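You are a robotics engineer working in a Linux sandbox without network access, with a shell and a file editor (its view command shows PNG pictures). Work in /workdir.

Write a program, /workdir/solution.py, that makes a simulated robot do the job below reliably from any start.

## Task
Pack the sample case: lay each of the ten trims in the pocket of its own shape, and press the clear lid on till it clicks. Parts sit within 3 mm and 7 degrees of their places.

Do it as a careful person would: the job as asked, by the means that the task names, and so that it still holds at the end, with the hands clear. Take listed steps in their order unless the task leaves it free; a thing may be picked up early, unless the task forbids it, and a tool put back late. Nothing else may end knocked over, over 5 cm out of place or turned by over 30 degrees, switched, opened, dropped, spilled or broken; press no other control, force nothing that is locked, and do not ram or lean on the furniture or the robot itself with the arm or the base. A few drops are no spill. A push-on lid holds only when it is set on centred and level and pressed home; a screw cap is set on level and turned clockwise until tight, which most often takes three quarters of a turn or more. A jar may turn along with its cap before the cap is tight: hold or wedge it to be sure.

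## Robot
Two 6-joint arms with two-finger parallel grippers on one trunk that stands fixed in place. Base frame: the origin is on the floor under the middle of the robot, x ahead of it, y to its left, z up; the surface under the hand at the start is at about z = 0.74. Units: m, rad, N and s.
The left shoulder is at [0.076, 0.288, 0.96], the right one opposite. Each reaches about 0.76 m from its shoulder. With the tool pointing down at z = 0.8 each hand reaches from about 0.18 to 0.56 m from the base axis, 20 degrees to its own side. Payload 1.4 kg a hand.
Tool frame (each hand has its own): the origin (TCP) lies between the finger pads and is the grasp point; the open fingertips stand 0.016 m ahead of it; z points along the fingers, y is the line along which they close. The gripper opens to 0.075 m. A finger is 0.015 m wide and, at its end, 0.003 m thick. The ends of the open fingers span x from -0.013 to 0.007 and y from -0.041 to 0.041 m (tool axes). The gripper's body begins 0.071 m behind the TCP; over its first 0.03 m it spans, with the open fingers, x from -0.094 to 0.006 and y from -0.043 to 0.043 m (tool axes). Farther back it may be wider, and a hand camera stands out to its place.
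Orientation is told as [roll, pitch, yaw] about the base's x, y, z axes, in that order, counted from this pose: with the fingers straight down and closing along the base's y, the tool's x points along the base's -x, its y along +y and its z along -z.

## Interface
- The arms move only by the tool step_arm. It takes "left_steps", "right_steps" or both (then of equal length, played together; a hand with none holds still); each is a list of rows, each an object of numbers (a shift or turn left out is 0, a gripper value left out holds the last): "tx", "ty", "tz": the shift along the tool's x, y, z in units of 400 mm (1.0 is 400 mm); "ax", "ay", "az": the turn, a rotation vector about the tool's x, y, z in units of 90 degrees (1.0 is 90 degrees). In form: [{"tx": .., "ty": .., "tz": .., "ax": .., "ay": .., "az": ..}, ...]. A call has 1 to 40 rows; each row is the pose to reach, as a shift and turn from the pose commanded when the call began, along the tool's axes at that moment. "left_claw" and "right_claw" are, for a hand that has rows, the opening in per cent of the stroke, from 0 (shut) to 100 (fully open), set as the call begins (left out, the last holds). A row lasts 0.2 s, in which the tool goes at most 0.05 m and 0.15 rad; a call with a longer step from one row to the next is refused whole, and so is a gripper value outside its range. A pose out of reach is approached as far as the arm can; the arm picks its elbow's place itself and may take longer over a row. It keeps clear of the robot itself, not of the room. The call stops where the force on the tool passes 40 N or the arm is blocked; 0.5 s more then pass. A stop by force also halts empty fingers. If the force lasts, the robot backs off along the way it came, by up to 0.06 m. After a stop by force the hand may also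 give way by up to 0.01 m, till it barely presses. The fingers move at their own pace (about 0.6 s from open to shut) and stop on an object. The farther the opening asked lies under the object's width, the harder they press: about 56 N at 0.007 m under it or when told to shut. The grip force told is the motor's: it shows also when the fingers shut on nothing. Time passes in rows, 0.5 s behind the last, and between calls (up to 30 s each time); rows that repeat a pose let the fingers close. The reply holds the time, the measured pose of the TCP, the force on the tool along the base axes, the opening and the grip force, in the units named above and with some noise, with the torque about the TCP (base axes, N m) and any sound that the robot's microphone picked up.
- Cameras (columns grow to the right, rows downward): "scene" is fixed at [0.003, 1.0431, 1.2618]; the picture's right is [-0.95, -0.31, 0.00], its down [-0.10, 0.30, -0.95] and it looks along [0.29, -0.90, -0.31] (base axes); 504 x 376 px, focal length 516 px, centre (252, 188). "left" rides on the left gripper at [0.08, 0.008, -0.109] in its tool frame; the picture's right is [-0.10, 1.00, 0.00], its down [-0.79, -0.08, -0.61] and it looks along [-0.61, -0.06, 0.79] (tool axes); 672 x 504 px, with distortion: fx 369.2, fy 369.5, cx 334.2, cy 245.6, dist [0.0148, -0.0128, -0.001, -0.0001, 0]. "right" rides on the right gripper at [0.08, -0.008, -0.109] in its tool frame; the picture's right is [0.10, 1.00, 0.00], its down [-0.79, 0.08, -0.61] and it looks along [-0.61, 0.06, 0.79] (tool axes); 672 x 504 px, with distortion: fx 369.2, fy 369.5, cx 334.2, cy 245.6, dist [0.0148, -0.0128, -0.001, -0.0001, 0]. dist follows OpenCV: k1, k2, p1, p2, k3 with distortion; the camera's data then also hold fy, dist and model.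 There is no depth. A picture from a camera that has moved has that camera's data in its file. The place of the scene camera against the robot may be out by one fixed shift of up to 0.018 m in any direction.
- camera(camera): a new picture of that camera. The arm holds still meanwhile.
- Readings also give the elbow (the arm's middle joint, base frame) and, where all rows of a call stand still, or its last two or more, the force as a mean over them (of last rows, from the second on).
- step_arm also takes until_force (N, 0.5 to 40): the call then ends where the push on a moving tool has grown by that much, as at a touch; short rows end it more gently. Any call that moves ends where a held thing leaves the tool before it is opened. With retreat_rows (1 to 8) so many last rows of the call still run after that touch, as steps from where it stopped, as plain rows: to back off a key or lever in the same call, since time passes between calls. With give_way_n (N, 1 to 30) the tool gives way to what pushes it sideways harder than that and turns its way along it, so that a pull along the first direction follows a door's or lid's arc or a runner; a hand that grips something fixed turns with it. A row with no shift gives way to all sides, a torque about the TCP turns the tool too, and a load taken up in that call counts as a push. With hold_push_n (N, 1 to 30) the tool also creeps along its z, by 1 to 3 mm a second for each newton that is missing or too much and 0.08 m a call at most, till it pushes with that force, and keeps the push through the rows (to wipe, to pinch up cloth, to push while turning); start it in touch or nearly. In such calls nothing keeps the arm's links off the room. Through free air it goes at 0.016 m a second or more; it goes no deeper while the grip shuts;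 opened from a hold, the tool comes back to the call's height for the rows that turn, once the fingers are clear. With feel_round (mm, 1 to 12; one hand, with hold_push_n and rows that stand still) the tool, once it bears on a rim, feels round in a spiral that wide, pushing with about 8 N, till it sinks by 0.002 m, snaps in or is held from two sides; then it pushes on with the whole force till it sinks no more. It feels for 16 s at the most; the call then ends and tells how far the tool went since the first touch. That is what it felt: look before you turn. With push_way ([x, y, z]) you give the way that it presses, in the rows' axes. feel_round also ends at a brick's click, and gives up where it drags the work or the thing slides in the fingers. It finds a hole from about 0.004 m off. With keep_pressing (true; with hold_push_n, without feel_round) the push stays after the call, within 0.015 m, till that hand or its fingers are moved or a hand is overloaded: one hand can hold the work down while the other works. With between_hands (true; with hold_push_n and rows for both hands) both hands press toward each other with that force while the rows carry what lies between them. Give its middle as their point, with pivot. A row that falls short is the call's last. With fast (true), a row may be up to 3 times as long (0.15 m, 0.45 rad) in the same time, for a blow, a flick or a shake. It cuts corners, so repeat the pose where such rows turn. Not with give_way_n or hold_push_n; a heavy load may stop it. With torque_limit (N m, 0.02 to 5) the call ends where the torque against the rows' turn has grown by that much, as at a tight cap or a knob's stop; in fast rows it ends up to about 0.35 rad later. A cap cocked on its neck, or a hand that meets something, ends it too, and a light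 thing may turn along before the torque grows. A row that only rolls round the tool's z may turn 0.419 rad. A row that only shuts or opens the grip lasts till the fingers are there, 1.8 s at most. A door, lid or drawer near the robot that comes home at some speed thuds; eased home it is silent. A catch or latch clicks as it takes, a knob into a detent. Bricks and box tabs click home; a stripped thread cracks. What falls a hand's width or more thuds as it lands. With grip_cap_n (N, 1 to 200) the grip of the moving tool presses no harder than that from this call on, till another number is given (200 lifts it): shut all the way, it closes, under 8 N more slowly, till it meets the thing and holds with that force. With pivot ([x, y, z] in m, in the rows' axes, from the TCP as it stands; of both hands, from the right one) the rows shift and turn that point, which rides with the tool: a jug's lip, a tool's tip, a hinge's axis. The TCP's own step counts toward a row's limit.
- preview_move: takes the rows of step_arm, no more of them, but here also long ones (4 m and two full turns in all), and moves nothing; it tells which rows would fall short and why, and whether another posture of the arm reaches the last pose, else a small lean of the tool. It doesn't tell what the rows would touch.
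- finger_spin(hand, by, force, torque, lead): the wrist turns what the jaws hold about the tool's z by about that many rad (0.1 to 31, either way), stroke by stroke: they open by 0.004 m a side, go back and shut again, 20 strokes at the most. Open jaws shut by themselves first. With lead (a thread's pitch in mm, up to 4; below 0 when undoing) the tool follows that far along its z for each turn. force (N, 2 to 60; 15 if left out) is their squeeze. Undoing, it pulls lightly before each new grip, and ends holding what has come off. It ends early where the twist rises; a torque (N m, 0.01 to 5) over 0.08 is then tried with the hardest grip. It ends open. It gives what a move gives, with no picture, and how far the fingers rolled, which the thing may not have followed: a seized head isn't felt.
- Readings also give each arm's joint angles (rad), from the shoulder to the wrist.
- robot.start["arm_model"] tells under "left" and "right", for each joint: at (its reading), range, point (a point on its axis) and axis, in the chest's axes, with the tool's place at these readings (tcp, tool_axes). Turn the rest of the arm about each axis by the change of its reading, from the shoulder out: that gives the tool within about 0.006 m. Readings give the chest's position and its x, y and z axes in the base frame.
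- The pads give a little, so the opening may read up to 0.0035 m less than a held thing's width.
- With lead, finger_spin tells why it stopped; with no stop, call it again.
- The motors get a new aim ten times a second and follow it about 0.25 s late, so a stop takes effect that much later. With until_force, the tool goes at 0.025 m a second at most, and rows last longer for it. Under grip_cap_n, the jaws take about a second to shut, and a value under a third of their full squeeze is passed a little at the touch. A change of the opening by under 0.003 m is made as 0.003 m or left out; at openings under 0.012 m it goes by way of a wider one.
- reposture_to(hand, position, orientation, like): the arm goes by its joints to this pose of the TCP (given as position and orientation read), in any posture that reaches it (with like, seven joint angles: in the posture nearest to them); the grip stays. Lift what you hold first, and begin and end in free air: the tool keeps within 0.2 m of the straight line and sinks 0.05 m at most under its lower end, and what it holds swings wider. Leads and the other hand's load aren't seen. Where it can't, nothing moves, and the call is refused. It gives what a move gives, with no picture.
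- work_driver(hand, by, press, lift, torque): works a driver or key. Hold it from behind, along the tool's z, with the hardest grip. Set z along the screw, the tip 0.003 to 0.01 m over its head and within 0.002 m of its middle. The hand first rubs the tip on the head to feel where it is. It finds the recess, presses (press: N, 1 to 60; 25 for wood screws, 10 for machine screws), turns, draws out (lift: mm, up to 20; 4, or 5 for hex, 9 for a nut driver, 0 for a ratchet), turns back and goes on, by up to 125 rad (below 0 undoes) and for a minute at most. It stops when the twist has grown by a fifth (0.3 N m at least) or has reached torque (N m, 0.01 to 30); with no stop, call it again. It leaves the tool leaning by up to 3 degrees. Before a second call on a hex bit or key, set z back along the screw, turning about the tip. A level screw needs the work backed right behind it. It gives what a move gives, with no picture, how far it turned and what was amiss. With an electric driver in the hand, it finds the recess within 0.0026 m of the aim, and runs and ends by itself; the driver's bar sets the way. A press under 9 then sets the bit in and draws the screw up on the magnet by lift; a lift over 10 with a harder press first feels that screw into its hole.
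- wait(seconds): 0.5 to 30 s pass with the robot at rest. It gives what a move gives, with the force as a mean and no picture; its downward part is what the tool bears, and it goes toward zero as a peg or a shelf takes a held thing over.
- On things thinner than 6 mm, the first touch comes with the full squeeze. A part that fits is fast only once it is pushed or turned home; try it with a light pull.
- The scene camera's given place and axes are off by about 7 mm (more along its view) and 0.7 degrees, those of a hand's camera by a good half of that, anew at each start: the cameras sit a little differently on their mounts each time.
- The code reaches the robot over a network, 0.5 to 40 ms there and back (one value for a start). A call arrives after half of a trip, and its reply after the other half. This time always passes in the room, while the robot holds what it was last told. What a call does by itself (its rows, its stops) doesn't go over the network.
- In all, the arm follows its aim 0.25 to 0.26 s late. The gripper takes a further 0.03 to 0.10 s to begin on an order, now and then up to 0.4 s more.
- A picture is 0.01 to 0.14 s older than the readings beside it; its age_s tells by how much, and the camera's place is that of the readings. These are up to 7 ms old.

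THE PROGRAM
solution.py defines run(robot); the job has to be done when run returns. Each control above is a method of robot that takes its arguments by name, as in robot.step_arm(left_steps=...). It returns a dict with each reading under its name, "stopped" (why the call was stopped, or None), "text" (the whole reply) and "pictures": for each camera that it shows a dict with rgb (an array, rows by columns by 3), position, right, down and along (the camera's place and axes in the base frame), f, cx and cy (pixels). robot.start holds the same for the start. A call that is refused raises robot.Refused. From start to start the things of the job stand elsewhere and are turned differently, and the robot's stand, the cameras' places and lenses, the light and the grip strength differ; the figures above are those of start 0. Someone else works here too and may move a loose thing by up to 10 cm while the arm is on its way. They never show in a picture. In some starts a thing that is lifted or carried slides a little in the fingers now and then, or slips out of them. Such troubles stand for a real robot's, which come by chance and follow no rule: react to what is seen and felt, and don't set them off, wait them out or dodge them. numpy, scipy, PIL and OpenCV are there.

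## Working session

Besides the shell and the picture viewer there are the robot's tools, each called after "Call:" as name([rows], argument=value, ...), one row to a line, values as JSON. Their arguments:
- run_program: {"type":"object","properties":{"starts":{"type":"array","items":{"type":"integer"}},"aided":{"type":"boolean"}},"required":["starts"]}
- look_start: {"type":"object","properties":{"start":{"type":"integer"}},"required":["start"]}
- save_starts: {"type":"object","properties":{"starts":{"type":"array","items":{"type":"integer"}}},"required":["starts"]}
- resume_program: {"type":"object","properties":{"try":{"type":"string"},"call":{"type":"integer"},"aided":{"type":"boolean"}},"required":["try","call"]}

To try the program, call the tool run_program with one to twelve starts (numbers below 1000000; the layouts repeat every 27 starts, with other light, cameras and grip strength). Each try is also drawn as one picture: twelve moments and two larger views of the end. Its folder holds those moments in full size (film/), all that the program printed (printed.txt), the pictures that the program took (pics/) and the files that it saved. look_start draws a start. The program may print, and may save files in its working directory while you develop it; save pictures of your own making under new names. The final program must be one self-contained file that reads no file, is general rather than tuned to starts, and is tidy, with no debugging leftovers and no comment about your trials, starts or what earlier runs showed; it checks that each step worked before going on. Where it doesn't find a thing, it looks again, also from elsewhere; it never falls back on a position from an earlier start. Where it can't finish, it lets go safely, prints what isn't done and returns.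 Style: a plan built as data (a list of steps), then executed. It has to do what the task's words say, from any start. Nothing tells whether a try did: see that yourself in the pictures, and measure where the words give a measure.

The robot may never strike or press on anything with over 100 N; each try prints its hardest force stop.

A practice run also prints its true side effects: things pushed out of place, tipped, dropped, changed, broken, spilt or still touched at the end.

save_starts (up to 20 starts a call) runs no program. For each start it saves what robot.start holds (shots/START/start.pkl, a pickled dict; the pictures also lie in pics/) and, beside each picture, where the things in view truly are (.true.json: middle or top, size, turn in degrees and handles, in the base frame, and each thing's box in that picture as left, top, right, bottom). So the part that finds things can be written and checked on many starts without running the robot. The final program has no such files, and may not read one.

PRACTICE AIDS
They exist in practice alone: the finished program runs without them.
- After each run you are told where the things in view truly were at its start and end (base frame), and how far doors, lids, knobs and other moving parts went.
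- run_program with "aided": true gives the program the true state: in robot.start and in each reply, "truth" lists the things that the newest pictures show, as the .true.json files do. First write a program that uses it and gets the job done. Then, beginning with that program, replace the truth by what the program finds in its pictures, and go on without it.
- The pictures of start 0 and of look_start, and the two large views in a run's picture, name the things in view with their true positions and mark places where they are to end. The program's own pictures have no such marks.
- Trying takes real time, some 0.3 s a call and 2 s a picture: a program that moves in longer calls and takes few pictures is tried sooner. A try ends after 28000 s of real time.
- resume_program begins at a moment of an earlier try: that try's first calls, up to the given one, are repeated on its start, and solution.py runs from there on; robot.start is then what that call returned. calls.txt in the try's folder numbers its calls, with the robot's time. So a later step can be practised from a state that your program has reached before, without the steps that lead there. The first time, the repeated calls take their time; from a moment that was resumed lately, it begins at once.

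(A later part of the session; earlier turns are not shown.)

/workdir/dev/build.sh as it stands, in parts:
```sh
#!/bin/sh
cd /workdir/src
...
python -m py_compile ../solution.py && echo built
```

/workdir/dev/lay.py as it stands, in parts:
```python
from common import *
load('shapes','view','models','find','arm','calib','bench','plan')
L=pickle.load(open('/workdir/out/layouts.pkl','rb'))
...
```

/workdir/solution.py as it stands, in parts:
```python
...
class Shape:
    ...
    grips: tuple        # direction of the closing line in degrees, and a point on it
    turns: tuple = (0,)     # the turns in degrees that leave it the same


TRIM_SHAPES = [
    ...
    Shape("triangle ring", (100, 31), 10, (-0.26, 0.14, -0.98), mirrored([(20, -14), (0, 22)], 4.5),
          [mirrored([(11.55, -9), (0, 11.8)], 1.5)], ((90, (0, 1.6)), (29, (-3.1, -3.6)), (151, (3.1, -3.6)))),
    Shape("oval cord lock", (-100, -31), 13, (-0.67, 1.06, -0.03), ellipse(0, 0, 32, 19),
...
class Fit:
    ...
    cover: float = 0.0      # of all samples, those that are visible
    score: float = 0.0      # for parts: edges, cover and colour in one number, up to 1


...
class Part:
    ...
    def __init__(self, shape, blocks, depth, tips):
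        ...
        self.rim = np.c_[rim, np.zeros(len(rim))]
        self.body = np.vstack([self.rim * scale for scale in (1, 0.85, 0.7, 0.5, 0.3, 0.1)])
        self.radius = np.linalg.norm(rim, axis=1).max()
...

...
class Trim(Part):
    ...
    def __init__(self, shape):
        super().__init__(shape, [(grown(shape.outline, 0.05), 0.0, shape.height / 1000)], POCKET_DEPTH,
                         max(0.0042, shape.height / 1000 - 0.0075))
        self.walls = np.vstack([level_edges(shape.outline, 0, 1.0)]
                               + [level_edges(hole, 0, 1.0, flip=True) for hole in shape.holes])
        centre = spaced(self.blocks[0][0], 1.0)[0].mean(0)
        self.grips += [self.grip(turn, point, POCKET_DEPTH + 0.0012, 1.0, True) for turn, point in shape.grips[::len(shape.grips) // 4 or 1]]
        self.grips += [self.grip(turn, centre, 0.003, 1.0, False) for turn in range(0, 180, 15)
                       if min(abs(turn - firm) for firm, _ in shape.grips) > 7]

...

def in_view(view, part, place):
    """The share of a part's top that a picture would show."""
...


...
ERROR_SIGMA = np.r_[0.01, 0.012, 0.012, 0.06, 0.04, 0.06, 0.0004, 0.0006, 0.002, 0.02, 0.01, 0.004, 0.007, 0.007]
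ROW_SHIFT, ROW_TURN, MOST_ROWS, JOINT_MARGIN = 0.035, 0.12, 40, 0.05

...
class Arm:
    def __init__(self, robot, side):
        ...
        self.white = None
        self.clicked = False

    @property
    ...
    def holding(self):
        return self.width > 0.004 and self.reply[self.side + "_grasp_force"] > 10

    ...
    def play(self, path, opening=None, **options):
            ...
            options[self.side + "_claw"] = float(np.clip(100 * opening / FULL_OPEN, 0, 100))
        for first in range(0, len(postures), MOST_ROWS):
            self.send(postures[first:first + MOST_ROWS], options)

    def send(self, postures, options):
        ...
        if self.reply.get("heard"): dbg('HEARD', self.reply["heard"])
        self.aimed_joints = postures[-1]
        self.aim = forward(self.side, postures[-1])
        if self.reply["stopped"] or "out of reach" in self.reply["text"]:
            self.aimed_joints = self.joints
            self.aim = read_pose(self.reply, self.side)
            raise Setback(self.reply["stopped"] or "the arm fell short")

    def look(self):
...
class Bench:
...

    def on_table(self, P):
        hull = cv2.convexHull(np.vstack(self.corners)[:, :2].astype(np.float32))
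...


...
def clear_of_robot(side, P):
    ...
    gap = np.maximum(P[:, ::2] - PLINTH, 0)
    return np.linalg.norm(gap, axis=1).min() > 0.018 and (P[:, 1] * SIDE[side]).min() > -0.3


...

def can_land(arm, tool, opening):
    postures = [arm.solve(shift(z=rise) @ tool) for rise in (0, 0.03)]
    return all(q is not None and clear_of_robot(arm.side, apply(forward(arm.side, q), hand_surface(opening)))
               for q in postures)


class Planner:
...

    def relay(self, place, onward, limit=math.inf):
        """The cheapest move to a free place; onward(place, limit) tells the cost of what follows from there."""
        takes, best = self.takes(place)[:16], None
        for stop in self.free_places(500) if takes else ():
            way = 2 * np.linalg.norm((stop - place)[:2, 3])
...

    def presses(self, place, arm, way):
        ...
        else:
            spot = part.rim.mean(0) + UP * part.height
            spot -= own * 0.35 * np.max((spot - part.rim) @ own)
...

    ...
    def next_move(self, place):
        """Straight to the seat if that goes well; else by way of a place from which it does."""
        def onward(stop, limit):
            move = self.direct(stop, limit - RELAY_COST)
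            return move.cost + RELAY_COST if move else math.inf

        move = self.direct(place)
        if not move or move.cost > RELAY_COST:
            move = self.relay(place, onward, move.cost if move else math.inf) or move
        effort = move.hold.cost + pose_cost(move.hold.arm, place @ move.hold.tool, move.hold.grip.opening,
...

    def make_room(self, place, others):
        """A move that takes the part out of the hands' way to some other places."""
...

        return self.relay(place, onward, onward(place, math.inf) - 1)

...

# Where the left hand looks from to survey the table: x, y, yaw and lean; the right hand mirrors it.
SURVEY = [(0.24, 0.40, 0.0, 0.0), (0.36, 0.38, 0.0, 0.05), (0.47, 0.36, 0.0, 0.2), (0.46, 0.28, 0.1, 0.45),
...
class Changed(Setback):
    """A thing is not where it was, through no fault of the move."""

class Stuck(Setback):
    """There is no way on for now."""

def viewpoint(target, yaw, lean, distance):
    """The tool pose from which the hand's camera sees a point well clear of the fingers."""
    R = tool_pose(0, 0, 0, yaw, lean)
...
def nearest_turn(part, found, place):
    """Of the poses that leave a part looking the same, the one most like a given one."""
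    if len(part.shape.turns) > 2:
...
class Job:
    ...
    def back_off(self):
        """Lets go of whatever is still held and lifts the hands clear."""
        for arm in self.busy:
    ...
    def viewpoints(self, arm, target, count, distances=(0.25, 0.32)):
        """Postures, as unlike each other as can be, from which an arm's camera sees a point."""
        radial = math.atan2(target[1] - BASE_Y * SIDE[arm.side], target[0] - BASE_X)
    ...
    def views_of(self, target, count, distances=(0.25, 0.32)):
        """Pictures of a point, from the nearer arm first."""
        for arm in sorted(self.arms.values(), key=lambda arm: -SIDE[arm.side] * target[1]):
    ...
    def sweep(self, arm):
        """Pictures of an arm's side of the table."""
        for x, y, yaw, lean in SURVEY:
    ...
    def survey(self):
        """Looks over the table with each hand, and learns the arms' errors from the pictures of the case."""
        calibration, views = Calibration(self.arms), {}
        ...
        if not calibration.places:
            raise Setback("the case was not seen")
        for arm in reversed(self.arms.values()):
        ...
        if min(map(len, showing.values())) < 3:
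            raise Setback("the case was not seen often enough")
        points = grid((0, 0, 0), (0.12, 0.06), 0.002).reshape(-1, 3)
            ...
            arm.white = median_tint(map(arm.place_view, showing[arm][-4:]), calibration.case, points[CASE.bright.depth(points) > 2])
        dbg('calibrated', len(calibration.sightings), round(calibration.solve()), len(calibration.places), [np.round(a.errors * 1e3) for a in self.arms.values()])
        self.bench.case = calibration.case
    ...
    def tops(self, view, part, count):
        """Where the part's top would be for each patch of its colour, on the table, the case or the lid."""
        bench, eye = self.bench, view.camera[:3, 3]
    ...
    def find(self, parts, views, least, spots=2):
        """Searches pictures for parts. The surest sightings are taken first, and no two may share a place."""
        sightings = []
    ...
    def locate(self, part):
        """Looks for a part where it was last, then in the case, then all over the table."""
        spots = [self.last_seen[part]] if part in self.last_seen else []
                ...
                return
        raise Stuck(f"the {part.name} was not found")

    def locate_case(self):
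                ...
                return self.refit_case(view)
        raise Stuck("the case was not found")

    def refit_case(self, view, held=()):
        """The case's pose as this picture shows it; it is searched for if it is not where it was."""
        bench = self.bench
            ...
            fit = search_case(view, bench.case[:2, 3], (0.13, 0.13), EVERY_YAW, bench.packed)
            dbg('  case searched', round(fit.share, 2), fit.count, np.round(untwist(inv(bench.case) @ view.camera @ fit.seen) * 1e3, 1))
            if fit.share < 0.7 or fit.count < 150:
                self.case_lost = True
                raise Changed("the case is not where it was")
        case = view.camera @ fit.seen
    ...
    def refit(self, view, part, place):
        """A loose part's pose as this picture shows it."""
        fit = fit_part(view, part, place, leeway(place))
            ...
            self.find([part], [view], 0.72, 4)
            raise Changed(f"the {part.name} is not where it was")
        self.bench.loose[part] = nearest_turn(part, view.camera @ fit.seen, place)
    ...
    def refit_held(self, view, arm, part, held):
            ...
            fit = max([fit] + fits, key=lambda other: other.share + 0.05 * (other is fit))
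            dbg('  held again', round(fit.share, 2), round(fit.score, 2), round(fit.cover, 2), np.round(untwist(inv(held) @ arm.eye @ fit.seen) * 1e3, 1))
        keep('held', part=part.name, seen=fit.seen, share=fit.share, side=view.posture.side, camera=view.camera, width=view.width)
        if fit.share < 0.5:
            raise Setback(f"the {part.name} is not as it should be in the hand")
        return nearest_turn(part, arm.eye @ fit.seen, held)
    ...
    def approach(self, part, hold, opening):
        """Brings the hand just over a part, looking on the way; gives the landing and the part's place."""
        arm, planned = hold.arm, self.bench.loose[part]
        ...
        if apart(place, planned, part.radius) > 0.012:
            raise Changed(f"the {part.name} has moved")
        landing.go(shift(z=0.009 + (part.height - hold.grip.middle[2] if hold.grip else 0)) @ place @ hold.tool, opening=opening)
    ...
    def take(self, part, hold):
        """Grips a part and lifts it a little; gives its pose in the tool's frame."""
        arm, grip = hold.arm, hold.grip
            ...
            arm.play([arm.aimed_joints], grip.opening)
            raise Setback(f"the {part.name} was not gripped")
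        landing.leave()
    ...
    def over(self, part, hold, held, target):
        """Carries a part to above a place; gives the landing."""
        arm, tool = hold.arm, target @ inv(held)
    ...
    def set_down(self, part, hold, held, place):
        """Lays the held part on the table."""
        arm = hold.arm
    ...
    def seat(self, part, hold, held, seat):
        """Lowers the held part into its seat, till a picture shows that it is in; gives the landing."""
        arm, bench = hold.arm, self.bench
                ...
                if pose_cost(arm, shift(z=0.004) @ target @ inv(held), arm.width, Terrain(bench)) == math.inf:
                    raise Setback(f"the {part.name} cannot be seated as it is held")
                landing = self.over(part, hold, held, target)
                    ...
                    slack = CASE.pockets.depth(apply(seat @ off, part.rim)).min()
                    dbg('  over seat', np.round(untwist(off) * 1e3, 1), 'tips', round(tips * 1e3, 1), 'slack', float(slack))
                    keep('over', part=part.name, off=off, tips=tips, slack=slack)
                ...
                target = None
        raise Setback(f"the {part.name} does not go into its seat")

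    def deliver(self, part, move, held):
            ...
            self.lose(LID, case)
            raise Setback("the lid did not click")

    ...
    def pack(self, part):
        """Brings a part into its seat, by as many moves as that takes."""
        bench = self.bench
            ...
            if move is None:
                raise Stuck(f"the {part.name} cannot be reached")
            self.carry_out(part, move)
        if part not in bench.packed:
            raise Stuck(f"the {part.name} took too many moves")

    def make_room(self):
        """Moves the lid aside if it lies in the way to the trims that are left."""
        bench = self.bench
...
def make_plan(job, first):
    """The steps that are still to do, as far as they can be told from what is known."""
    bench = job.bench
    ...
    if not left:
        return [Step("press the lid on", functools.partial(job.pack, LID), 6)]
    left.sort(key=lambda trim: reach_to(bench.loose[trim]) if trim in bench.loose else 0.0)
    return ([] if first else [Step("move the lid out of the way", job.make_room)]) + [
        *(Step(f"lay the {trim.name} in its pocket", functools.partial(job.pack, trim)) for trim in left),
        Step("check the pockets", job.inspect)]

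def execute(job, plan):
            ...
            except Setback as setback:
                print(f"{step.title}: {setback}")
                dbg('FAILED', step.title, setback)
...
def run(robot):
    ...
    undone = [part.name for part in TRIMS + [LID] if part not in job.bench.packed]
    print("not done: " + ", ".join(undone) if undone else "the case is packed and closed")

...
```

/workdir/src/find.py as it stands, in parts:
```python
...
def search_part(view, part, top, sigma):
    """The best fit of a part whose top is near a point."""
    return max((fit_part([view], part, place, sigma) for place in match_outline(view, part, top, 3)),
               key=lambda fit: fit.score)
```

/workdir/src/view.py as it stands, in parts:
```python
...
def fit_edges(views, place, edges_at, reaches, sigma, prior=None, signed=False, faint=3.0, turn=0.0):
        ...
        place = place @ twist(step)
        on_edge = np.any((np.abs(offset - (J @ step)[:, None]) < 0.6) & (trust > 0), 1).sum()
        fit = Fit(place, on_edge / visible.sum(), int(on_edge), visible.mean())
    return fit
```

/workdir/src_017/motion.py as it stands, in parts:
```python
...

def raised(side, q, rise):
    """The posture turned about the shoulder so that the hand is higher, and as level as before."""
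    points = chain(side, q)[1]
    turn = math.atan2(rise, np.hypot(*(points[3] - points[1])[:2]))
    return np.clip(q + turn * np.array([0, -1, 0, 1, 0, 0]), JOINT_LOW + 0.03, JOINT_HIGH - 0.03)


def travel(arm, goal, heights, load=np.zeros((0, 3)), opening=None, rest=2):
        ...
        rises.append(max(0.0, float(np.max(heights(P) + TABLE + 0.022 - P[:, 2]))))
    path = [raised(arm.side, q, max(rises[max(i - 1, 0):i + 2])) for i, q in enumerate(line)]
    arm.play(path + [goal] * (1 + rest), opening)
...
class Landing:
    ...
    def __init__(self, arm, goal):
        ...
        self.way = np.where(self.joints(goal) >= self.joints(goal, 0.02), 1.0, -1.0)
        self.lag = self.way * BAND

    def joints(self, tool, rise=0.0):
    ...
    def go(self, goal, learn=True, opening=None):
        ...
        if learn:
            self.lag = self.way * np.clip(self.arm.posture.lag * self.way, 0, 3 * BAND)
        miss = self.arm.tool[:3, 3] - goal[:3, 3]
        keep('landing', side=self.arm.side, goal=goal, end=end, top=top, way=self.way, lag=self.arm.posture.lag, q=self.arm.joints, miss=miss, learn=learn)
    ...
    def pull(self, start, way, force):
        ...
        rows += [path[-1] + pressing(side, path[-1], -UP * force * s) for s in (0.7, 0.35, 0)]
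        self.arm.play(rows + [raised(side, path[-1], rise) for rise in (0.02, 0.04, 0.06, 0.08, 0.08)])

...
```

```bash
cd /workdir; grep -h "reposture_to" runs/015_start0/solution.py | head -3; python - <<'EOF'
def sub(f,*pairs):
    s=open(f'src/{f}.py').read()
    for a,b in pairs:
        assert s.count(a)==1,(f,a,s.count(a))
        s=s.replace(a,b)
    open(f'src/{f}.py','w').write(s)
sub('view',("    score: float = 0.0      # for parts","    closeness: float = 0.0  # like the share, but less for each sample that is a little off\n    score: float = 0.0      # for parts"),
("""        on_edge = np.any((np.abs(offset - (J @ step)[:, None]) < 0.6) & (trust > 0), 1).sum()
        fit = Fit(place, on_edge / visible.sum(), int(on_edge), visible.mean())
""","""        miss = np.where(trust > 0, np.abs(offset - (J @ step)[:, None]), np.inf).min(1)
        count = int(np.sum(miss < 0.6))
        fit = Fit(place, count / visible.sum(), count, visible.mean(), np.sum(1 / (1 + (miss / 0.4) ** 2)) / visible.sum())
"""))
sub('shapes',("    turns: tuple = (0,)     # the turns in degrees that leave it the same\n","    turns: tuple = (0,)     # the turns in degrees that leave it the same\n    alike: tuple = ()       # and those that leave it nearly the same\n"),
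("(151, (3.1, -3.6)))),","(151, (3.1, -3.6))),\n          alike=(119, 241)),"))
sub('models',("max(0.0042, shape.height / 1000 - 0.0075))","max(0.0053, shape.height / 1000 - 0.0065))"),
("""        centre = spaced(self.blocks[0][0], 1.0)[0].mean(0)
        self.grips += [self.grip(turn, point, POCKET_DEPTH + 0.0012, 1.0, True) for turn, point in shape.grips[::len(shape.grips) // 4 or 1]]
        self.grips += [self.grip(turn, centre, 0.003, 1.0, False) for turn in range(0, 180, 15)
""","""        self.grips += [self.grip(turn, point, POCKET_DEPTH + 0.002, 1.0, True)
                       for turn, point in shape.grips[::len(shape.grips) // 4 or 1] if shape.height < 13]
        self.grips += [self.grip(turn, 1000 * self.centre[:2], 0.004, 1.0, False) for turn in range(0, 180, 15)
"""),
("        self.body = np.vstack([self.rim * scale","        self.centre = self.rim.mean(0)\n        self.body = np.vstack([self.rim * scale"))
sub('find',('''def in_view(''','''def fit_turned(views, part, place, sigma, **options):
    """Like fit_part, but it also tries the turns in which the part looks nearly the same."""
    fit = fit_part(views, part, place, sigma, **options)
    others = [fit_part(views, part, fit.place @ flat(*part.centre, math.radians(turn)) @ shift(*-part.centre), sigma, **options)
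              for turn in part.shape.alike if fit.share > 0.5]
    return max([fit] + others, key=lambda other: other.closeness + 0.02 * (other is fit))


def in_view('''),
("""    return max((fit_part([view], part, place, sigma) for place in match_outline(view, part, top, 3)),
               key=lambda fit: fit.score)
""","""    fit = max((fit_part([view], part, place, sigma) for place in match_outline(view, part, top, 3)),
              key=lambda fit: fit.score)
    return fit_turned([view], part, fit.place, sigma) if part.shape.alike else fit
"""))
sub('arm',("ROW_SHIFT, ROW_TURN, MOST_ROWS, JOINT_MARGIN = 0.035, 0.12, 40, 0.05","ROW_SHIFT, ROW_TURN, MOST_ROWS, CALL_TURN, JOINT_MARGIN = 0.035, 0.12, 40, 2.4, 0.05"),
("        self.clicked = False\n","        self.lags = np.array([-BAND, BAND])     # as learned, for a joint going down and going up\n        self.synced = self.clicked = False\n"),
("""        for first in range(0, len(postures), MOST_ROWS):
            self.send(postures[first:first + MOST_ROWS], options)
""","""        while postures:
            turns = [np.linalg.norm(untwist(inv(self.aim) @ forward(self.side, q))[3:]) for q in postures[:MOST_ROWS]]
            rows = next((i for i, turn in enumerate(turns) if turn > CALL_TURN), MOST_ROWS)
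            self.send(postures[:rows], options)
            postures = postures[rows:]
"""),
("""        self.aimed_joints = postures[-1]
        self.aim = forward(self.side, postures[-1])
        if self.reply["stopped"] or "out of reach" in self.reply["text"]:
            self.aimed_joints = self.joints
            self.aim = read_pose(self.reply, self.side)
            raise Setback(self.reply["stopped"] or "the arm fell short")
""","""        self.aimed_joints, self.aim = postures[-1], forward(self.side, postures[-1])
        if self.reply["stopped"] or "out of reach" in self.reply["text"]:
            self.aimed_joints, self.aim, self.synced = self.joints, read_pose(self.reply, self.side), False
            raise Setback(self.reply["stopped"] or "the arm fell short")

    def sync(self):
        \"\"\"Rows count from the commanded pose, which is unknown at the start and after a stop; this sets it anew.\"\"\"
        side, reply, joints = self.side, self.reply, self.joints
        with contextlib.suppress(self.robot.Refused):
            self.reply = self.robot.reposture_to(hand=side, position=list(reply[side + "_position"]),
                                                 orientation=list(reply[side + "_orientation"]),
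                                                 like=list(reply[side + "_joint angles"]))
            self.aimed_joints, self.aim, self.synced = joints, read_pose(reply, side), not self.reply["stopped"]
        dbg('  sync', self.synced, np.round(self.posture.lag * 1e3))
"""))
sub('motion',('''def raised(side, q, rise):
    """The posture turned about the shoulder so that the hand is higher, and as level as before."""
    points = chain(side, q)[1]
    turn = math.atan2(rise, np.hypot(*(points[3] - points[1])[:2]))
    return np.clip(q + turn * np.array([0, -1, 0, 1, 0, 0]), JOINT_LOW + 0.03, JOINT_HIGH - 0.03)
''','''def raised(arm, q, rise):
    """A posture with the hand higher: straight up where that is in reach, else turned about the shoulder."""
    straight = arm.solve(shift(z=rise) @ arm.tool_at(q)) if rise else q
    if straight is not None:
        return straight
    points = chain(arm.side, q)[1]
    turn = math.atan2(rise, np.hypot(*(points[3] - points[1])[:2]))
    return np.clip(q + turn * np.array([0, -1, 0, 1, 0, 0]), JOINT_LOW + JOINT_MARGIN, JOINT_HIGH - JOINT_MARGIN)
'''),("raised(arm.side, q, max(","raised(arm, q, max("),("[raised(side, path[-1], rise)","[raised(self.arm, path[-1], rise)"),
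("        self.lag = self.way * BAND\n","        self.side = ((self.way > 0).astype(int), np.arange(6))\n        self.lag, self.samples = arm.lags[self.side], 0.2\n"),
("            self.lag = self.way * np.clip(self.arm.posture.lag * self.way, 0, 3 * BAND)\n",
"""            self.samples += 1
            self.lag = self.lag + np.clip(self.arm.posture.lag - self.lag, -BAND, BAND) / min(self.samples, 2)
            self.arm.lags[self.side] += 0.3 * (self.lag - self.arm.lags[self.side])
"""))
s=open('src/motion.py').read().replace('self.side = (','self.index = (').replace('lags[self.side]','lags[self.index]');open('src/motion.py','w').write(s)
sub('plan',("> 0.018 and","> 0.02 and"),
('''def can_land(arm, tool, opening):
    postures = [arm.solve(shift(z=rise) @ tool) for rise in (0, 0.03)]
    return all(q is not None and clear_of_robot(arm.side, apply(forward(arm.side, q), hand_surface(opening)))
               for q in postures)
''','''def can_reach(arm, tool, opening, margin=JOINT_MARGIN):
    """The joint readings for a pose, if the hand keeps clear of the robot both as it is and as it is read."""
    q = arm.solve(tool, margin)
    if q is not None and all(clear_of_robot(arm.side, apply(T, hand_surface(opening))) for T in (tool, forward(arm.side, q))):
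        return q
    return None


def can_land(arm, tool, opening):
    return all(can_reach(arm, shift(z=rise) @ tool, opening) is not None for rise in (0, 0.025, 0.05))
'''),
('''    def relay(self, place, onward, limit=math.inf):
        """The cheapest move to a free place; onward(place, limit) tells the cost of what follows from there."""
        takes, best = self.takes(place)[:16], None
''','''    def onward(self, stop, limit):
        move = self.direct(stop, limit - RELAY_COST)
        return move.cost + RELAY_COST if move else math.inf

    def relay(self, place, takes, onward, limit=math.inf):
        """The cheapest move to a free place; onward(place, limit) tells the cost of what follows from there."""
        takes, best = takes[:16], None
'''),
('''        def onward(stop, limit):
            move = self.direct(stop, limit - RELAY_COST)
            return move.cost + RELAY_COST if move else math.inf

        move = self.direct(place)''','''        move = self.direct(place)'''),
("self.relay(place, onward, move.cost if move","self.relay(place, self.takes(place), self.onward, move.cost if move"),
("return self.relay(place, onward, onward(place","return self.relay(place, self.takes(place), onward, onward(place"),
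('''    def make_room(self''','''    def put_back(self, hold, place):
        """A move that lays the part, which is in the hand over a place, somewhere on the table."""
        return self.relay(place, [(0.0, hold)], lambda stop, limit: min(self.onward(stop, limit), 10.0))

    def make_room(self'''),
("spot = part.rim.mean(0) + UP","spot = part.centre + UP"))
sub('bench',('''    def on_table(self, P):''','''    def on_case(self, P, margin=0.0):
        return bool(np.all(np.abs(apply(inv(self.case), P)[..., :2]) < CASE_BASE.max(0) / 1000 + margin, -1).any())

    def on_table(self, P):'''))
EOF
cat > src/job.py <<'EOF'

# -------------------------------------------------------------------- the job

# Where the left hand looks from to survey the table: x, y, yaw and lean; the right hand mirrors it.
SURVEY = [(0.24, 0.40, 0.0, 0.0), (0.36, 0.38, 0.0, 0.05), (0.47, 0.36, 0.0, 0.2), (0.46, 0.28, 0.1, 0.45),
          (0.50, 0.10, 0.0, 0.45), (0.44, 0.10, 0.0, 0.15), (0.32, 0.10, 0.0, 0.0), (0.22, 0.08, 0.0, 0.0)]
# How far a thing is expected to be from where it was thought: along and about its x, y and z.
LYING, ASKEW = (0.004, 0.004, 0.001, 0.01, 0.01, 0.15), (0.004, 0.004, 0.003, 0.12, 0.12, 0.15)
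HELD, CASE_NEAR = (0.002, 0.001, 0.001, 0.02, 0.03, 0.03), (0.004, 0.004, 0.0015, 0.006, 0.006, 0.02)
NO_LOAD = np.zeros((0, 3))


class Changed(Setback):
    """A thing is not where it was, through no fault of the move."""


class Stuck(Setback):
    """There is no way on for now."""


def viewpoint(target, yaw, lean, distance):
    """The tool pose from which the hand's camera sees a point well clear of the fingers."""
    R = tool_pose(0, 0, 0, yaw, lean)
    return shift(*(target - apply(R, np.array([0.08, 0, -0.109]) + distance * np.array([-0.39, 0, 0.92])))) @ R


def nearest_turn(part, found, place):
    """Of the poses that leave a part looking the same, the one most like a given one."""
    if len(part.shape.turns) > 2:
        return found @ pose(rz(yaw_of(inv(found) @ place)))
    return min((found @ pose(rz(math.radians(turn))) for turn in part.shape.turns), key=lambda T: apart(T, place, 1.0))


def off_seat(part, found):
    """Shift and turn of a part, given in the case's frame, from its seat."""
    return untwist(inv(nearest_turn(part, part.seats[0], found)) @ found)


def is_seated(part, found):
    off = off_seat(part, found)
    return np.hypot(*off[:2]) < 0.0028 and off[2] < 0.002 and np.hypot(*off[3:5]) < 0.07 and abs(off[5]) < 0.11


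def parallax(views, point):
    """The widest angle, about, between the lines of sight of some pictures to a point."""
    sights = [(view.camera[:3, 3] - point) / np.linalg.norm(view.camera[:3, 3] - point) for view in views]
    return max((np.linalg.norm(a - b) for a, b in itertools.combinations(sights, 2)), default=0.0)


def in_frame(view, frame):
    """A copy of a view with its camera's pose given in another frame."""
    view = copy.copy(view)
    view.camera = inv(frame) @ view.camera
    return view


class Job:
    def __init__(self, robot):
        self.arms = {side: Arm(robot, side) for side in SIDE}
        self.bench = Bench()
        self.busy = set(self.arms.values())
        self.last_seen = {}
        self.failed = {part: [] for part in TRIMS + [LID]}
        self.case_lost = False

    # ---- moving about

    def heights(self):
        terrain = Terrain(self.bench) if self.bench.corners else None

        def heights(P):
            plinth = (PLINTH[1] - TABLE + 0.005) * (P[:, 0] < PLINTH[0] + 0.025)
            return np.maximum(terrain.heights(P)[:, 3] if terrain else 0.11, plinth)

        return heights

    def park(self, arms):
        for arm in self.busy & set(arms):
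            travel(arm, PARK * (SIDE[arm.side], 1, 1, 1, 1, 1), self.heights(), rest=0)
            self.busy.discard(arm)

    def go(self, arm, q, load=NO_LOAD, opening=None):
        self.park(self.busy - {arm})
        self.busy.add(arm)
        if not arm.synced and arm.tool[2, 3] > TABLE + 0.07:
            arm.sync()
        travel(arm, q, self.heights(), load, opening)
        if not arm.synced:
            arm.sync()

    def back_off(self):
        """Lets go of whatever is still held and lifts the hands clear."""
        for arm in self.busy:
            if arm.holding:
                arm.play([arm.aimed_joints], arm.width + 0.009)
            rise = TABLE + 0.09 - arm.tool[2, 3]
            if rise > 0:
                arm.play([raised(arm, arm.joints, rise * s) for s in (0.25, 0.5, 0.75, 1, 1)])

    def viewpoints(self, arm, target, count, distances):
        """Postures, as unlike each other as can be, from which an arm's camera sees a point."""
        radial = math.atan2(target[1] - BASE_Y * SIDE[arm.side], target[0] - BASE_X)
        heights, options = self.heights(), []
        for turn, lean, distance in itertools.product(np.linspace(-1.7, 1.7, 7), (-0.15, 0.15, 0.45), distances):
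            tool = viewpoint(target, radial + turn, lean, distance)
            q, P = can_reach(arm, tool, FULL_OPEN, 0.15), apply(tool, hand_surface(FULL_OPEN))
            if q is not None and np.all(P[:, 2] > TABLE + heights(P) + 0.015):
                options.append(q)
        chosen = [arm.joints]
        for _ in range(min(count, len(options))):
            chosen.append(max(options, key=lambda q: min(np.linalg.norm((q - c) * (2, 2, 2, 1, 1.5, 0.7)) for c in chosen)))
        return sorted(chosen[1:], key=lambda q: q[5])

    def views_from(self, arm, postures):
        """Pictures from those of the postures that the arm gets to."""
        for q in postures:
            try:
                self.go(arm, q, opening=FULL_OPEN)
            except Setback as setback:
                dbg('NO VIEW', setback)
                self.back_off()
                continue
            yield arm.look()

    def views_of(self, target, count, distances=(0.25, 0.32)):
        """Pictures of a point, from the nearer arm first."""
        for arm in sorted(self.arms.values(), key=lambda arm: -SIDE[arm.side] * target[1]):
            yield from self.views_from(arm, self.viewpoints(arm, target, count, distances))

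    def sweep(self, arm):
        """Pictures of an arm's side of the table."""
        sign = SIDE[arm.side]
        return self.views_from(arm, [inverse(arm.side, tool_pose(x, y * sign, 0.92, yaw * sign, lean))
                                     for x, y, yaw, lean in SURVEY])

    # ---- looking

    def survey(self):
        """Looks over the table with each hand, and learns the arms' errors from the pictures of the case."""
        calibration, views, showing = Calibration(self.arms), {}, {}

        def shows_case(view, centre, half):
            fit = search_case(view, centre, half, {})
            if fit.share > 0.75 and fit.count > 450:
                calibration.add_case(view, fit.place)
                return True
            return False

        for arm in self.arms.values():
            views[arm] = list(self.sweep(arm))
            if not views[arm]:
                raise Setback("an arm does not move")
            arm.eye = fit_fingers(views[arm], arm.mount, arm.width)[0]
            showing[arm] = [view for view in views[arm] if shows_case(arm.place_view(view), (0.38, 0.04), (0.22, 0.3))]
        if not calibration.places:
            raise Setback("the case was not seen")
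        for arm in reversed(self.arms.values()):
            for view in self.views_from(arm, self.viewpoints(arm, calibration.case[:3, 3], 5, (0.25, 0.32))):
                views[arm].append(view)
                if shows_case(view, calibration.case[:2, 3], (0.12, 0.12)):
                    showing[arm].append(view)
        if min(map(len, showing.values())) < 3:
            raise Setback("the case was not seen often enough")
        points = grid((0, 0, 0), (0.12, 0.06), 0.002).reshape(-1, 3)
        points = apply(calibration.case, points[CASE.bright.depth(points) > 2])
        for arm in self.arms.values():
            arm.white = median_tint(map(arm.place_view, showing[arm][-4:]), points)
        dbg('calibrated', len(calibration.sightings), round(calibration.solve()), len(calibration.places), [np.round(a.errors * 1e3) for a in self.arms.values()])
        self.bench.case = calibration.case
        views = [arm.place_view(view) for arm in views for view in views[arm]]
        self.find(TRIMS + [LID], views)
        self.bench.carve(views)
        self.bench.corners = self.bench.blocks()
        keep('bench', relief=self.bench.relief, case=self.bench.case, loose={p.name: T for p, T in self.bench.loose.items()}, arms={s: (a.errors, a.eye, a.white) for s, a in self.arms.items()})

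    def leeway(self, part, place):
        """How freely a part at a place may be fitted: on the case it need not lie flat."""
        return ASKEW if self.bench.on_case(apply(place, part.rim)) and place[2, 3] > TABLE + 0.003 else LYING

    def tops(self, view, part):
        """Where the part's top would be for each patch of its colour, on the table, the case or the lid."""
        bench, eye, tops = self.bench, view.camera[:3, 3], []
        for spot in colour_spots(view, part, 4):
            on_case, on_lid = (toward(eye, spot[None], TABLE + level + part.height)[0] for level in (0.019, LID.TOP))
            if bench.on_case(on_case, 0.06 if part is LID else 0.005):
                tops.append((on_case, ASKEW))
            if part is not LID and LID in bench.loose and np.all(
                    np.abs(apply(inv(bench.loose[LID]), on_lid)[:2]) < LID.PLATE.max(0) / 1000):
                tops.append((on_lid, LYING))
            if not bench.on_case(spot):
                tops.append((spot, LYING))
        return tops

    def find(self, parts, views):
        """Searches pictures for parts. The surest sightings are taken first, and no two may share a place."""
        sightings = []
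        for part, view in itertools.product(parts, views):
            for top, sigma in self.tops(view, part):
                fit = search_part(view, part, top, sigma)
                score = fit.score * min(1.0, fit.cover / (0.5 if part is LID else 0.85))
                if score > 0.76:
                    distance = np.linalg.norm((fit.place - view.camera)[:3, 3])
                    sightings.append((score - 0.3 * distance - 0.06 * (sigma is ASKEW), part, fit.place))
        found = set()
        for score, part, place in sorted(sightings, key=lambda sighting: -sighting[0]):
            others = [other for thing, other in self.bench.places().items() if LID not in (thing, part) and thing is not part]
            if part not in found and all(np.linalg.norm((place - other)[:3, 3] * (1, 1, 1.5)) > 0.012 for other in others):
                found.add(part)
                self.bench.loose[part] = place
                dbg('found', part.name, score, place[:3, 3], round(math.degrees(yaw_of(place))), tilt_of(place))
        return found

    def lose(self, part, place):
        self.bench.loose.pop(part, None)
        self.bench.packed.pop(part, None)
        self.last_seen[part] = place[:3, 3]

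    def locate(self, part):
        """Looks for a part where it was last, then in the case, then all over the table."""
        spots = [self.last_seen[part]] if part in self.last_seen else []
        near = [itertools.islice(self.views_of(spot, 3), 3) for spot in spots + [self.bench.case[:3, 3]]]
        for view in itertools.chain(*near, *map(self.sweep, self.arms.values())):
            if self.find([part], [view]):
                self.make_sure(part)
                if part in self.bench.places():
                    return
        raise Stuck(f"the {part.name} was not found")

    def make_sure(self, part):
        """One picture does not tell how a trim lies on the case, so it is looked at from more sides."""
        if part is not LID and part in self.bench.loose and self.leeway(part, self.bench.loose[part]) is ASKEW:
            self.examine([part])

    def locate_case(self):
        for view in itertools.chain(self.views_of(self.bench.case[:3, 3], 3), *map(self.sweep, self.arms.values())):
            with contextlib.suppress(Changed):
                return self.refit_case(view)
        raise Stuck("the case was not found")

    def refit_case(self, view, held=()):
        """The case's pose as this picture shows it; it is searched for if it is not where it was."""
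        bench = self.bench
        view = masked(view, [*held, *((part, place) for part, place in bench.loose.items() if part is not LID)])
        fit = fit_case(view, bench.case, bench.packed, CASE_NEAR)
        dbg('  case', round(fit.share, 2), fit.count, np.round(untwist(inv(bench.case) @ fit.place) * 1e3, 1))
        if fit.share < 0.55 or fit.count < 90:
            fit = search_case(view, bench.case[:2, 3], (0.13, 0.13), bench.packed)
            dbg('  case searched', round(fit.share, 2), fit.count, np.round(untwist(inv(bench.case) @ fit.place) * 1e3, 1))
            if fit.share < 0.7 or fit.count < 150:
                self.case_lost = True
                raise Changed("the case is not where it was")
        bench.case, self.case_lost = levelled(fit.place, TABLE + INSERT_TOP), False
        return fit.place

    def refit(self, view, part, place):
        """A loose part's pose as this picture shows it."""
        sigma = self.leeway(part, place)
        fit = fit_turned([view], part, place, sigma, span=0.006, feet=sigma is LYING)
        if fit.share < 0.8:
            other = search_part(view, part, apply(place, (0, 0, part.height)), sigma)
            fit = other if other.share > fit.share + 0.05 and other.count > fit.count else fit
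        dbg('  refit', part.name, round(fit.share, 2), round(fit.score, 2), round(fit.cover, 2), np.round(untwist(inv(place) @ fit.place) * 1e3, 1))
        keep('refit', part=part.name, seen=inv(view.camera) @ fit.place, share=fit.share, side=view.posture.side, camera=view.camera, width=view.width)
        if fit.share < 0.6 or fit.cover < 0.25:
            self.lose(part, place)
            self.find([part], [view])
            raise Changed(f"the {part.name} is not where it was")
        self.bench.loose[part] = nearest_turn(part, fit.place, place)
        return self.bench.loose[part]

    def refit_held(self, view, arm, part, held):
        """The held part's pose in the tool's frame as this picture shows it, and whether it has slid."""
        tool = view.camera @ inv(arm.eye)
        place = tool @ held
        fit = fit_part([view], part, place, HELD, turn=yaw_of(inv(held)))
        dbg('  held', round(fit.share, 2), round(fit.score, 2), round(fit.cover, 2), np.round(untwist(inv(place) @ fit.place) * 1e3, 1))
        slid = fit.share < 0.7 or apart(nearest_turn(part, fit.place, place), place, part.radius / 2) > 0.0025
        if slid:
            fits = [fit_part([view], part, fit.place, ASKEW, span=0.006),
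                    search_part(view, part, apply(place, (0, 0, part.height)), ASKEW)]
            other = max(fits, key=lambda other: other.share + 0.05 * (other is fits[0]))
            slid = other.share > fit.share + 0.05
            fit = other if slid else fit
            dbg('  held again', slid, round(other.share, 2), round(other.cover, 2), np.round(untwist(inv(place) @ other.place) * 1e3, 1))
        keep('held', part=part.name, seen=inv(view.camera) @ fit.place, share=fit.share, side=view.posture.side, camera=view.camera, width=view.width, prior=held)
        if fit.share < 0.5:
            raise Setback(f"the {part.name} is not as it should be in the hand")
        return nearest_turn(part, inv(tool) @ fit.place, held), slid

    def judge(self, part, views, guess):
        """Notes how a trim lies, from pictures and a guess that are given in the case's frame."""
        fit = fit_turned(views, part, guess, ASKEW, feet=False)
        dbg('  seated', part.name, len(views), round(fit.share, 2), round(fit.cover, 2), np.round(off_seat(part, fit.place) * 1e3, 1), is_seated(part, fit.place))
        keep('seated', part=part.name, seen=inv(views[0].camera) @ fit.place, share=fit.share, side=views[0].posture.side, camera=self.bench.case @ views[0].camera, width=views[0].width, case=self.bench.case, off=off_seat(part, fit.place), views=len(views))
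        self.lose(part, self.bench.case @ guess)
        if fit.share > 0.6 and is_seated(part, fit.place):
            self.bench.packed[part] = levelled(fit.place, -POCKET_DEPTH)
        elif fit.share > 0.6:
            self.bench.loose[part] = self.bench.case @ fit.place

    def examine(self, parts):
        """Looks at trims on the case till each has been seen from well apart, and notes how they lie."""
        bench = self.bench
        guesses = {part: inv(bench.case) @ bench.places()[part] for part in parts}
        showing = {part: [] for part in parts}
        middle = apply(bench.case, np.mean([guess[:3, 3] for guess in guesses.values()], 0))
        for view in self.views_of(middle, 4, (0.19, 0.24)):
            with contextlib.suppress(Changed):
                view = in_frame(view, self.refit_case(view))
                for part in parts:
                    if in_view(view, part, guesses[part]) > 0.95:
                        showing[part].append(view)
            if all(parallax(showing[part], guesses[part][:3, 3]) > 0.45 for part in parts):
                break
        for part in parts:
            if showing[part]:
                self.judge(part, showing[part], guesses[part])
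            elif self.case_lost:
                raise Changed("the case is not where it was")

    # ---- handling

    def approach(self, part, hold, opening):
        """Brings the hand just over a part, looking on the way; gives the landing and the part's place."""
        arm, place = hold.arm, self.bench.loose[part]
        landing = Landing(arm, place @ hold.tool)
        hover = shift(z=0.009 + (part.height - hold.grip.middle[2] if hold.grip else 0))

        def look():
            seen = self.refit(arm.look(), part, place)
            if apart(seen, place, part.radius) > 0.012:
                raise Changed(f"the {part.name} has moved")
            return seen

        self.go(arm, raised(arm, landing.joints(place @ hold.tool), 0.075), opening=opening)
        place = look()
        for _ in range(3):
            if np.linalg.norm(landing.go(hover @ place @ hold.tool)) < 0.005:
                return landing, look()
        raise Setback(f"the hand does not get over the {part.name}")

    def drag(self, part, move):
        arm, way = move.hold.arm, (move.place - self.bench.loose[part])[:3, 3]
        landing, place = self.approach(part, move.hold, 0.04)
        landing.go(place @ move.hold.tool, opening=0.0)
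        self.lose(part, move.place)
        landing.pull(place @ move.hold.tool, way, 7.0 if part is LID else 3.5)
        arm.play([arm.aimed_joints] * 2, FULL_OPEN)
        self.find([part], [arm.look()])
        dbg('  dragged', (self.bench.loose[part] - place)[:3, 3] if part in self.bench.loose else None, way)

    def take(self, part, hold):
        """Grips a part and lifts it a little; gives its pose in the tool's frame."""
        arm, grip = hold.arm, hold.grip
        landing, place = self.approach(part, hold, grip.opening)
        for slack in (1.0, 1.2, 1.5, 2.0):
            miss = landing.go(place @ hold.tool)
            if abs(miss[2]) < 0.0011 * slack and np.linalg.norm(miss) < 0.0025 * slack:
                break
        else:
            raise Setback(f"the hand does not get down to the {part.name}")
        held = inv(arm.tool) @ place
        held[1, 3] -= apply(held, grip.middle)[1]
        self.lose(part, place)
        arm.play([arm.aimed_joints], 0.0)
        dbg('  gripped', arm.width, grip.width, arm.reply[arm.side + '_grasp_force'])
        if not -(0.004 if grip.firm else 0.012) < arm.width - grip.width < 0.005:
            arm.play([arm.aimed_joints], grip.opening)
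            raise Setback(f"the {part.name} was not gripped")
        landing.leave()
        return held

    def over(self, part, arm, held, target):
        """Carries a part to above a place; gives the landing."""
        tool = target @ inv(held)
        landing = Landing(arm, tool)
        self.go(arm, raised(arm, landing.joints(tool), 0.055), apply(held, part.rim))
        return landing

    def let_go(self, arm, landing):
        """Opens the fingers and lifts them off; gives a picture from there."""
        arm.play([arm.aimed_joints], arm.width + 0.009)
        landing.leave(0.045)
        return arm.look()

    def set_down(self, part, hold, held, place):
        """Lays the held part on the table."""
        arm = hold.arm
        landing = self.over(part, arm, held, place)
        with contextlib.suppress(Setback):
            held = self.refit_held(arm.look(), arm, part, held)[0]
        tool = place @ inv(held)
        if pose_cost(arm, shift(z=0.002) @ tool, arm.width, Terrain(self.bench)) == math.inf or arm.solve(tool) is None:
            tool = place @ hold.tool
            tool = shift(z=max(0.0, place[2, 3] - apply(tool @ held, part.rim)[:, 2].min())) @ tool
        landing.go(shift(z=0.012) @ tool)
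        landing.go(shift(z=-0.001) @ tool, learn=False)
        self.lose(part, place)
        self.refit(self.let_go(arm, landing), part, levelled(tool @ held, place[2, 3]))

    def seat(self, part, arm, gripped, seat):
        """Lowers the held part into its seat, till a picture shows that it is in; gives the landing."""
        def sight():
            nonlocal gripped
            view, case = arm.look(), self.bench.case
            held, slid = self.refit_held(view, arm, part, gripped)
            gripped, place = held if slid else gripped, view.camera @ inv(arm.eye) @ held
            target = self.refit_case(view, [(part, place)]) @ seat
            if apart(self.bench.case, case, 0.1) > 0.015:
                raise Changed("the case has moved")
            tool = target @ inv(held)
            if pose_cost(arm, shift(z=0.005) @ tool, arm.width, Terrain(self.bench)) == math.inf:
                raise Setback(f"the {part.name} cannot be seated as it is held")
            return tool, inv(target) @ place, apply(inv(held), hand_surface(arm.width))[:, 2].min()

        landing = self.over(part, arm, gripped, self.bench.case @ seat)
        tool, off, tips = sight()
        for attempt in range(5):
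            landing.go(shift(z=0.026 if part is LID else 0.014) @ tool)
            tool, off, tips = sight()
            depth = 0.001 if part is LID else max(POCKET_DEPTH - tips, 0.0) - 0.0005
            landing.go(shift(z=depth) @ tool, learn=False)
            tool, off, tips = sight()
            slack = CASE.pockets.depth(apply(seat @ off, part.rim)).min() / 1000
            dbg('  over seat', np.round(untwist(off) * 1e3, 1), 'tips', round(tips * 1e3, 1), 'slack', float(slack * 1e3))
            keep('over', part=part.name, off=off, tips=tips, slack=slack)
            if part is LID:
                if off[2, 3] < 0.005 and np.hypot(*off[:2, 3]) < 0.003:
                    return landing
            elif off[2, 3] < 0.003 and slack > -0.001 or slack > 0.0003 and (off[2, 3] < depth + 0.003 or attempt > 1):
                return landing
        raise Setback(f"the {part.name} does not go into its seat")

    def deliver(self, part, move, held):
        arm, bench = move.hold.arm, self.bench
        arm.clicked = False
        landing = self.seat(part, arm, held, move.seat)
        if part is LID:
            landing.press(34)
        bench.packed[part] = move.seat
        view = self.let_go(arm, landing)
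        if part is LID:
            if not arm.clicked:
                self.lose(LID, bench.case)
                raise Setback("the lid did not click")
            return
        self.judge(part, [in_frame(view, self.refit_case(view))], move.seat)

    def carry_out(self, part, move):
        """Makes one move. Where it fails, what is still held is laid on the table."""
        hold, origin = move.hold, self.bench.loose[part]
        dbg('MOVE', part.name, hold.arm.side, round(math.degrees(hold.lean)), 'drag' if hold.grip is None else (round(math.degrees(hold.grip.turn)), 'firm' if hold.grip.firm else 'loose', 'relay' if move.seat is None else 'direct'), move.cost)
        held = None
        try:
            if hold.grip is None:
                self.drag(part, move)
                return
            held = self.take(part, hold)
            if move.seat is None:
                self.set_down(part, hold, held, move.place)
            else:
                self.deliver(part, move, held)
        except Setback as setback:
            dbg('SETBACK', setback)
            if not isinstance(setback, Changed):
                self.failed[part].append(hold)
            if held is not None and hold.arm.holding:
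                back = self.planner(part).put_back(hold, hold.arm.tool @ held)
                self.set_down(part, hold, held, back.place if back else origin)
            elif part not in self.bench.places():
                self.last_seen[part] = hold.arm.tool[:3, 3] * (1, 1, 0) + TABLE * UP
            raise

    # ---- the steps

    def planner(self, part):
        return Planner(self.bench, self.arms.values(), part, self.failed[part])

    def pack(self, part):
        """Brings a part into its seat, by as many moves as that takes."""
        bench = self.bench
        for _ in range(6):
            if self.case_lost:
                self.locate_case()
            self.make_sure(part)
            if part not in bench.places():
                self.locate(part)
            if part in bench.packed:
                return
            move = self.planner(part).next_move(bench.loose[part])
            if move is None:
                raise Stuck(f"the {part.name} cannot be reached")
            self.carry_out(part, move)
        if part not in bench.packed:
            raise Stuck(f"the {part.name} took too many moves")

    def make_room(self):
        """Moves the lid aside if it lies in the way to the trims that are left."""
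        bench = self.bench
        left = [place for part, place in bench.loose.items() if part is not LID]
        if left and LID in bench.loose:
            move = self.planner(LID).make_room(bench.loose[LID], left)
            if move:
                self.carry_out(LID, move)

    def inspect(self):
        """Looks at all the packed trims once more."""
        if self.bench.packed:
            self.examine(list(self.bench.packed))


# ------------------------------------------------------------------- the plan


@dataclass
class Step:
    title: str
    action: object      # does the step, or raises a Setback
    tries: int = 4


def reach_to(place):
    return math.hypot(place[0, 3] - BASE_X, abs(place[1, 3]) - BASE_Y)


def make_plan(job, first):
    """The steps that are still to do, as far as they can be told from what is known."""
    bench = job.bench
    if not bench.corners:
        return [Step("survey the table", job.survey, 2)]
    left = [trim for trim in TRIMS if trim not in bench.packed]
    if not left:
        return [Step("press the lid on", functools.partial(job.pack, LID), 6)]
    left.sort(key=lambda trim: reach_to(bench.loose[trim]) if trim in bench.loose else 0.0)
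    return ([] if first else [Step("move the lid out of the way", job.make_room)]) + [
        *(Step(f"lay the {trim.name} in its pocket", functools.partial(job.pack, trim)) for trim in left),
        Step("check the pockets", job.inspect)]


def execute(job, plan):
    for step in plan:
        for _ in range(step.tries):
            try:
                step.action()
                break
            except Setback as setback:
                print(f"{step.title}: {setback}")
                dbg('FAILED', step.title, setback)
                with contextlib.suppress(Setback):
                    job.back_off()
                if isinstance(setback, Stuck):
                    break


def run(robot):
    job = Job(robot)
    for round_ in range(6):
        execute(job, make_plan(job, round_ < 2))
        if LID in job.bench.packed:
            break
    with contextlib.suppress(Setback):
        job.park(job.arms.values())
    undone = [part.name for part in TRIMS + [LID] if part not in job.bench.packed]
    print("not done: " + ", ".join(undone) if undone else "the case is packed and closed")
EOF
dev/build.sh; python -m pyflakes solution.py 2>&1 | head; export OMP_NUM_THREADS=1; sed -i "s/^load('shapes'/load('geom','shapes'/" dev/lay.py; (python dev/lay.py 5 8 9 10 12 > /tmp/l1 2>&1 &  python dev/lay.py 16 18 19 20 > /tmp/l2 2>&1; wait); cat /tmp/l1 /tmp/l2 | cut -c1-250
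```

```text
    r = robot.reposture_to(hand=arm.side, position=T[:3, 3].tolist(), orientation=Rotation.from_matrix(T[:3, :3] @ DOWN).as_euler('xyz').tolist())
built
python3.13: No module named pyflakes
5 r-24 l-12 l0 r0 l-12 l0 l0 r20 r28 l35l0 r46l0  [] 23s
8 l-24l0 r-24r0 l-12 l0 l-12 r0 l0 r0 r10 l28 l0  [] 19s
9 l-12 l0 r0 l-24 l0 l0 r10 r32r10 l46l10 l32l35l0 l0  [] 30s
10 l-24l0 l-24 l0 l-24 r10 r-12 l0l0 l35l0 r28r0 r41r0 l41l0  [] 28s
12 l-24 l0 r-24l0 l0 l0 l0 r-12 r0 r28 r40r20r0 l20  [] 30s
16 l-24 l0 r10 r28 l-12 r28 l0 l35l-12 r32r20 r51l41l0 l0  [] 32s
18 r-24r0 r-24r0 l-12 r0 l-24l0 r0 l0 l0 l20 r0 r41r0  [] 30s
19 l-24l0 l-12 r0 l0 r-12r0 r0 l0 r10 r20r0 r41r0 l-12  [] 28s
20 l-24l0 l-12 r-12 r0 l-24 l0 r0 l0 l0 r28 l41r0  [] 22s
```

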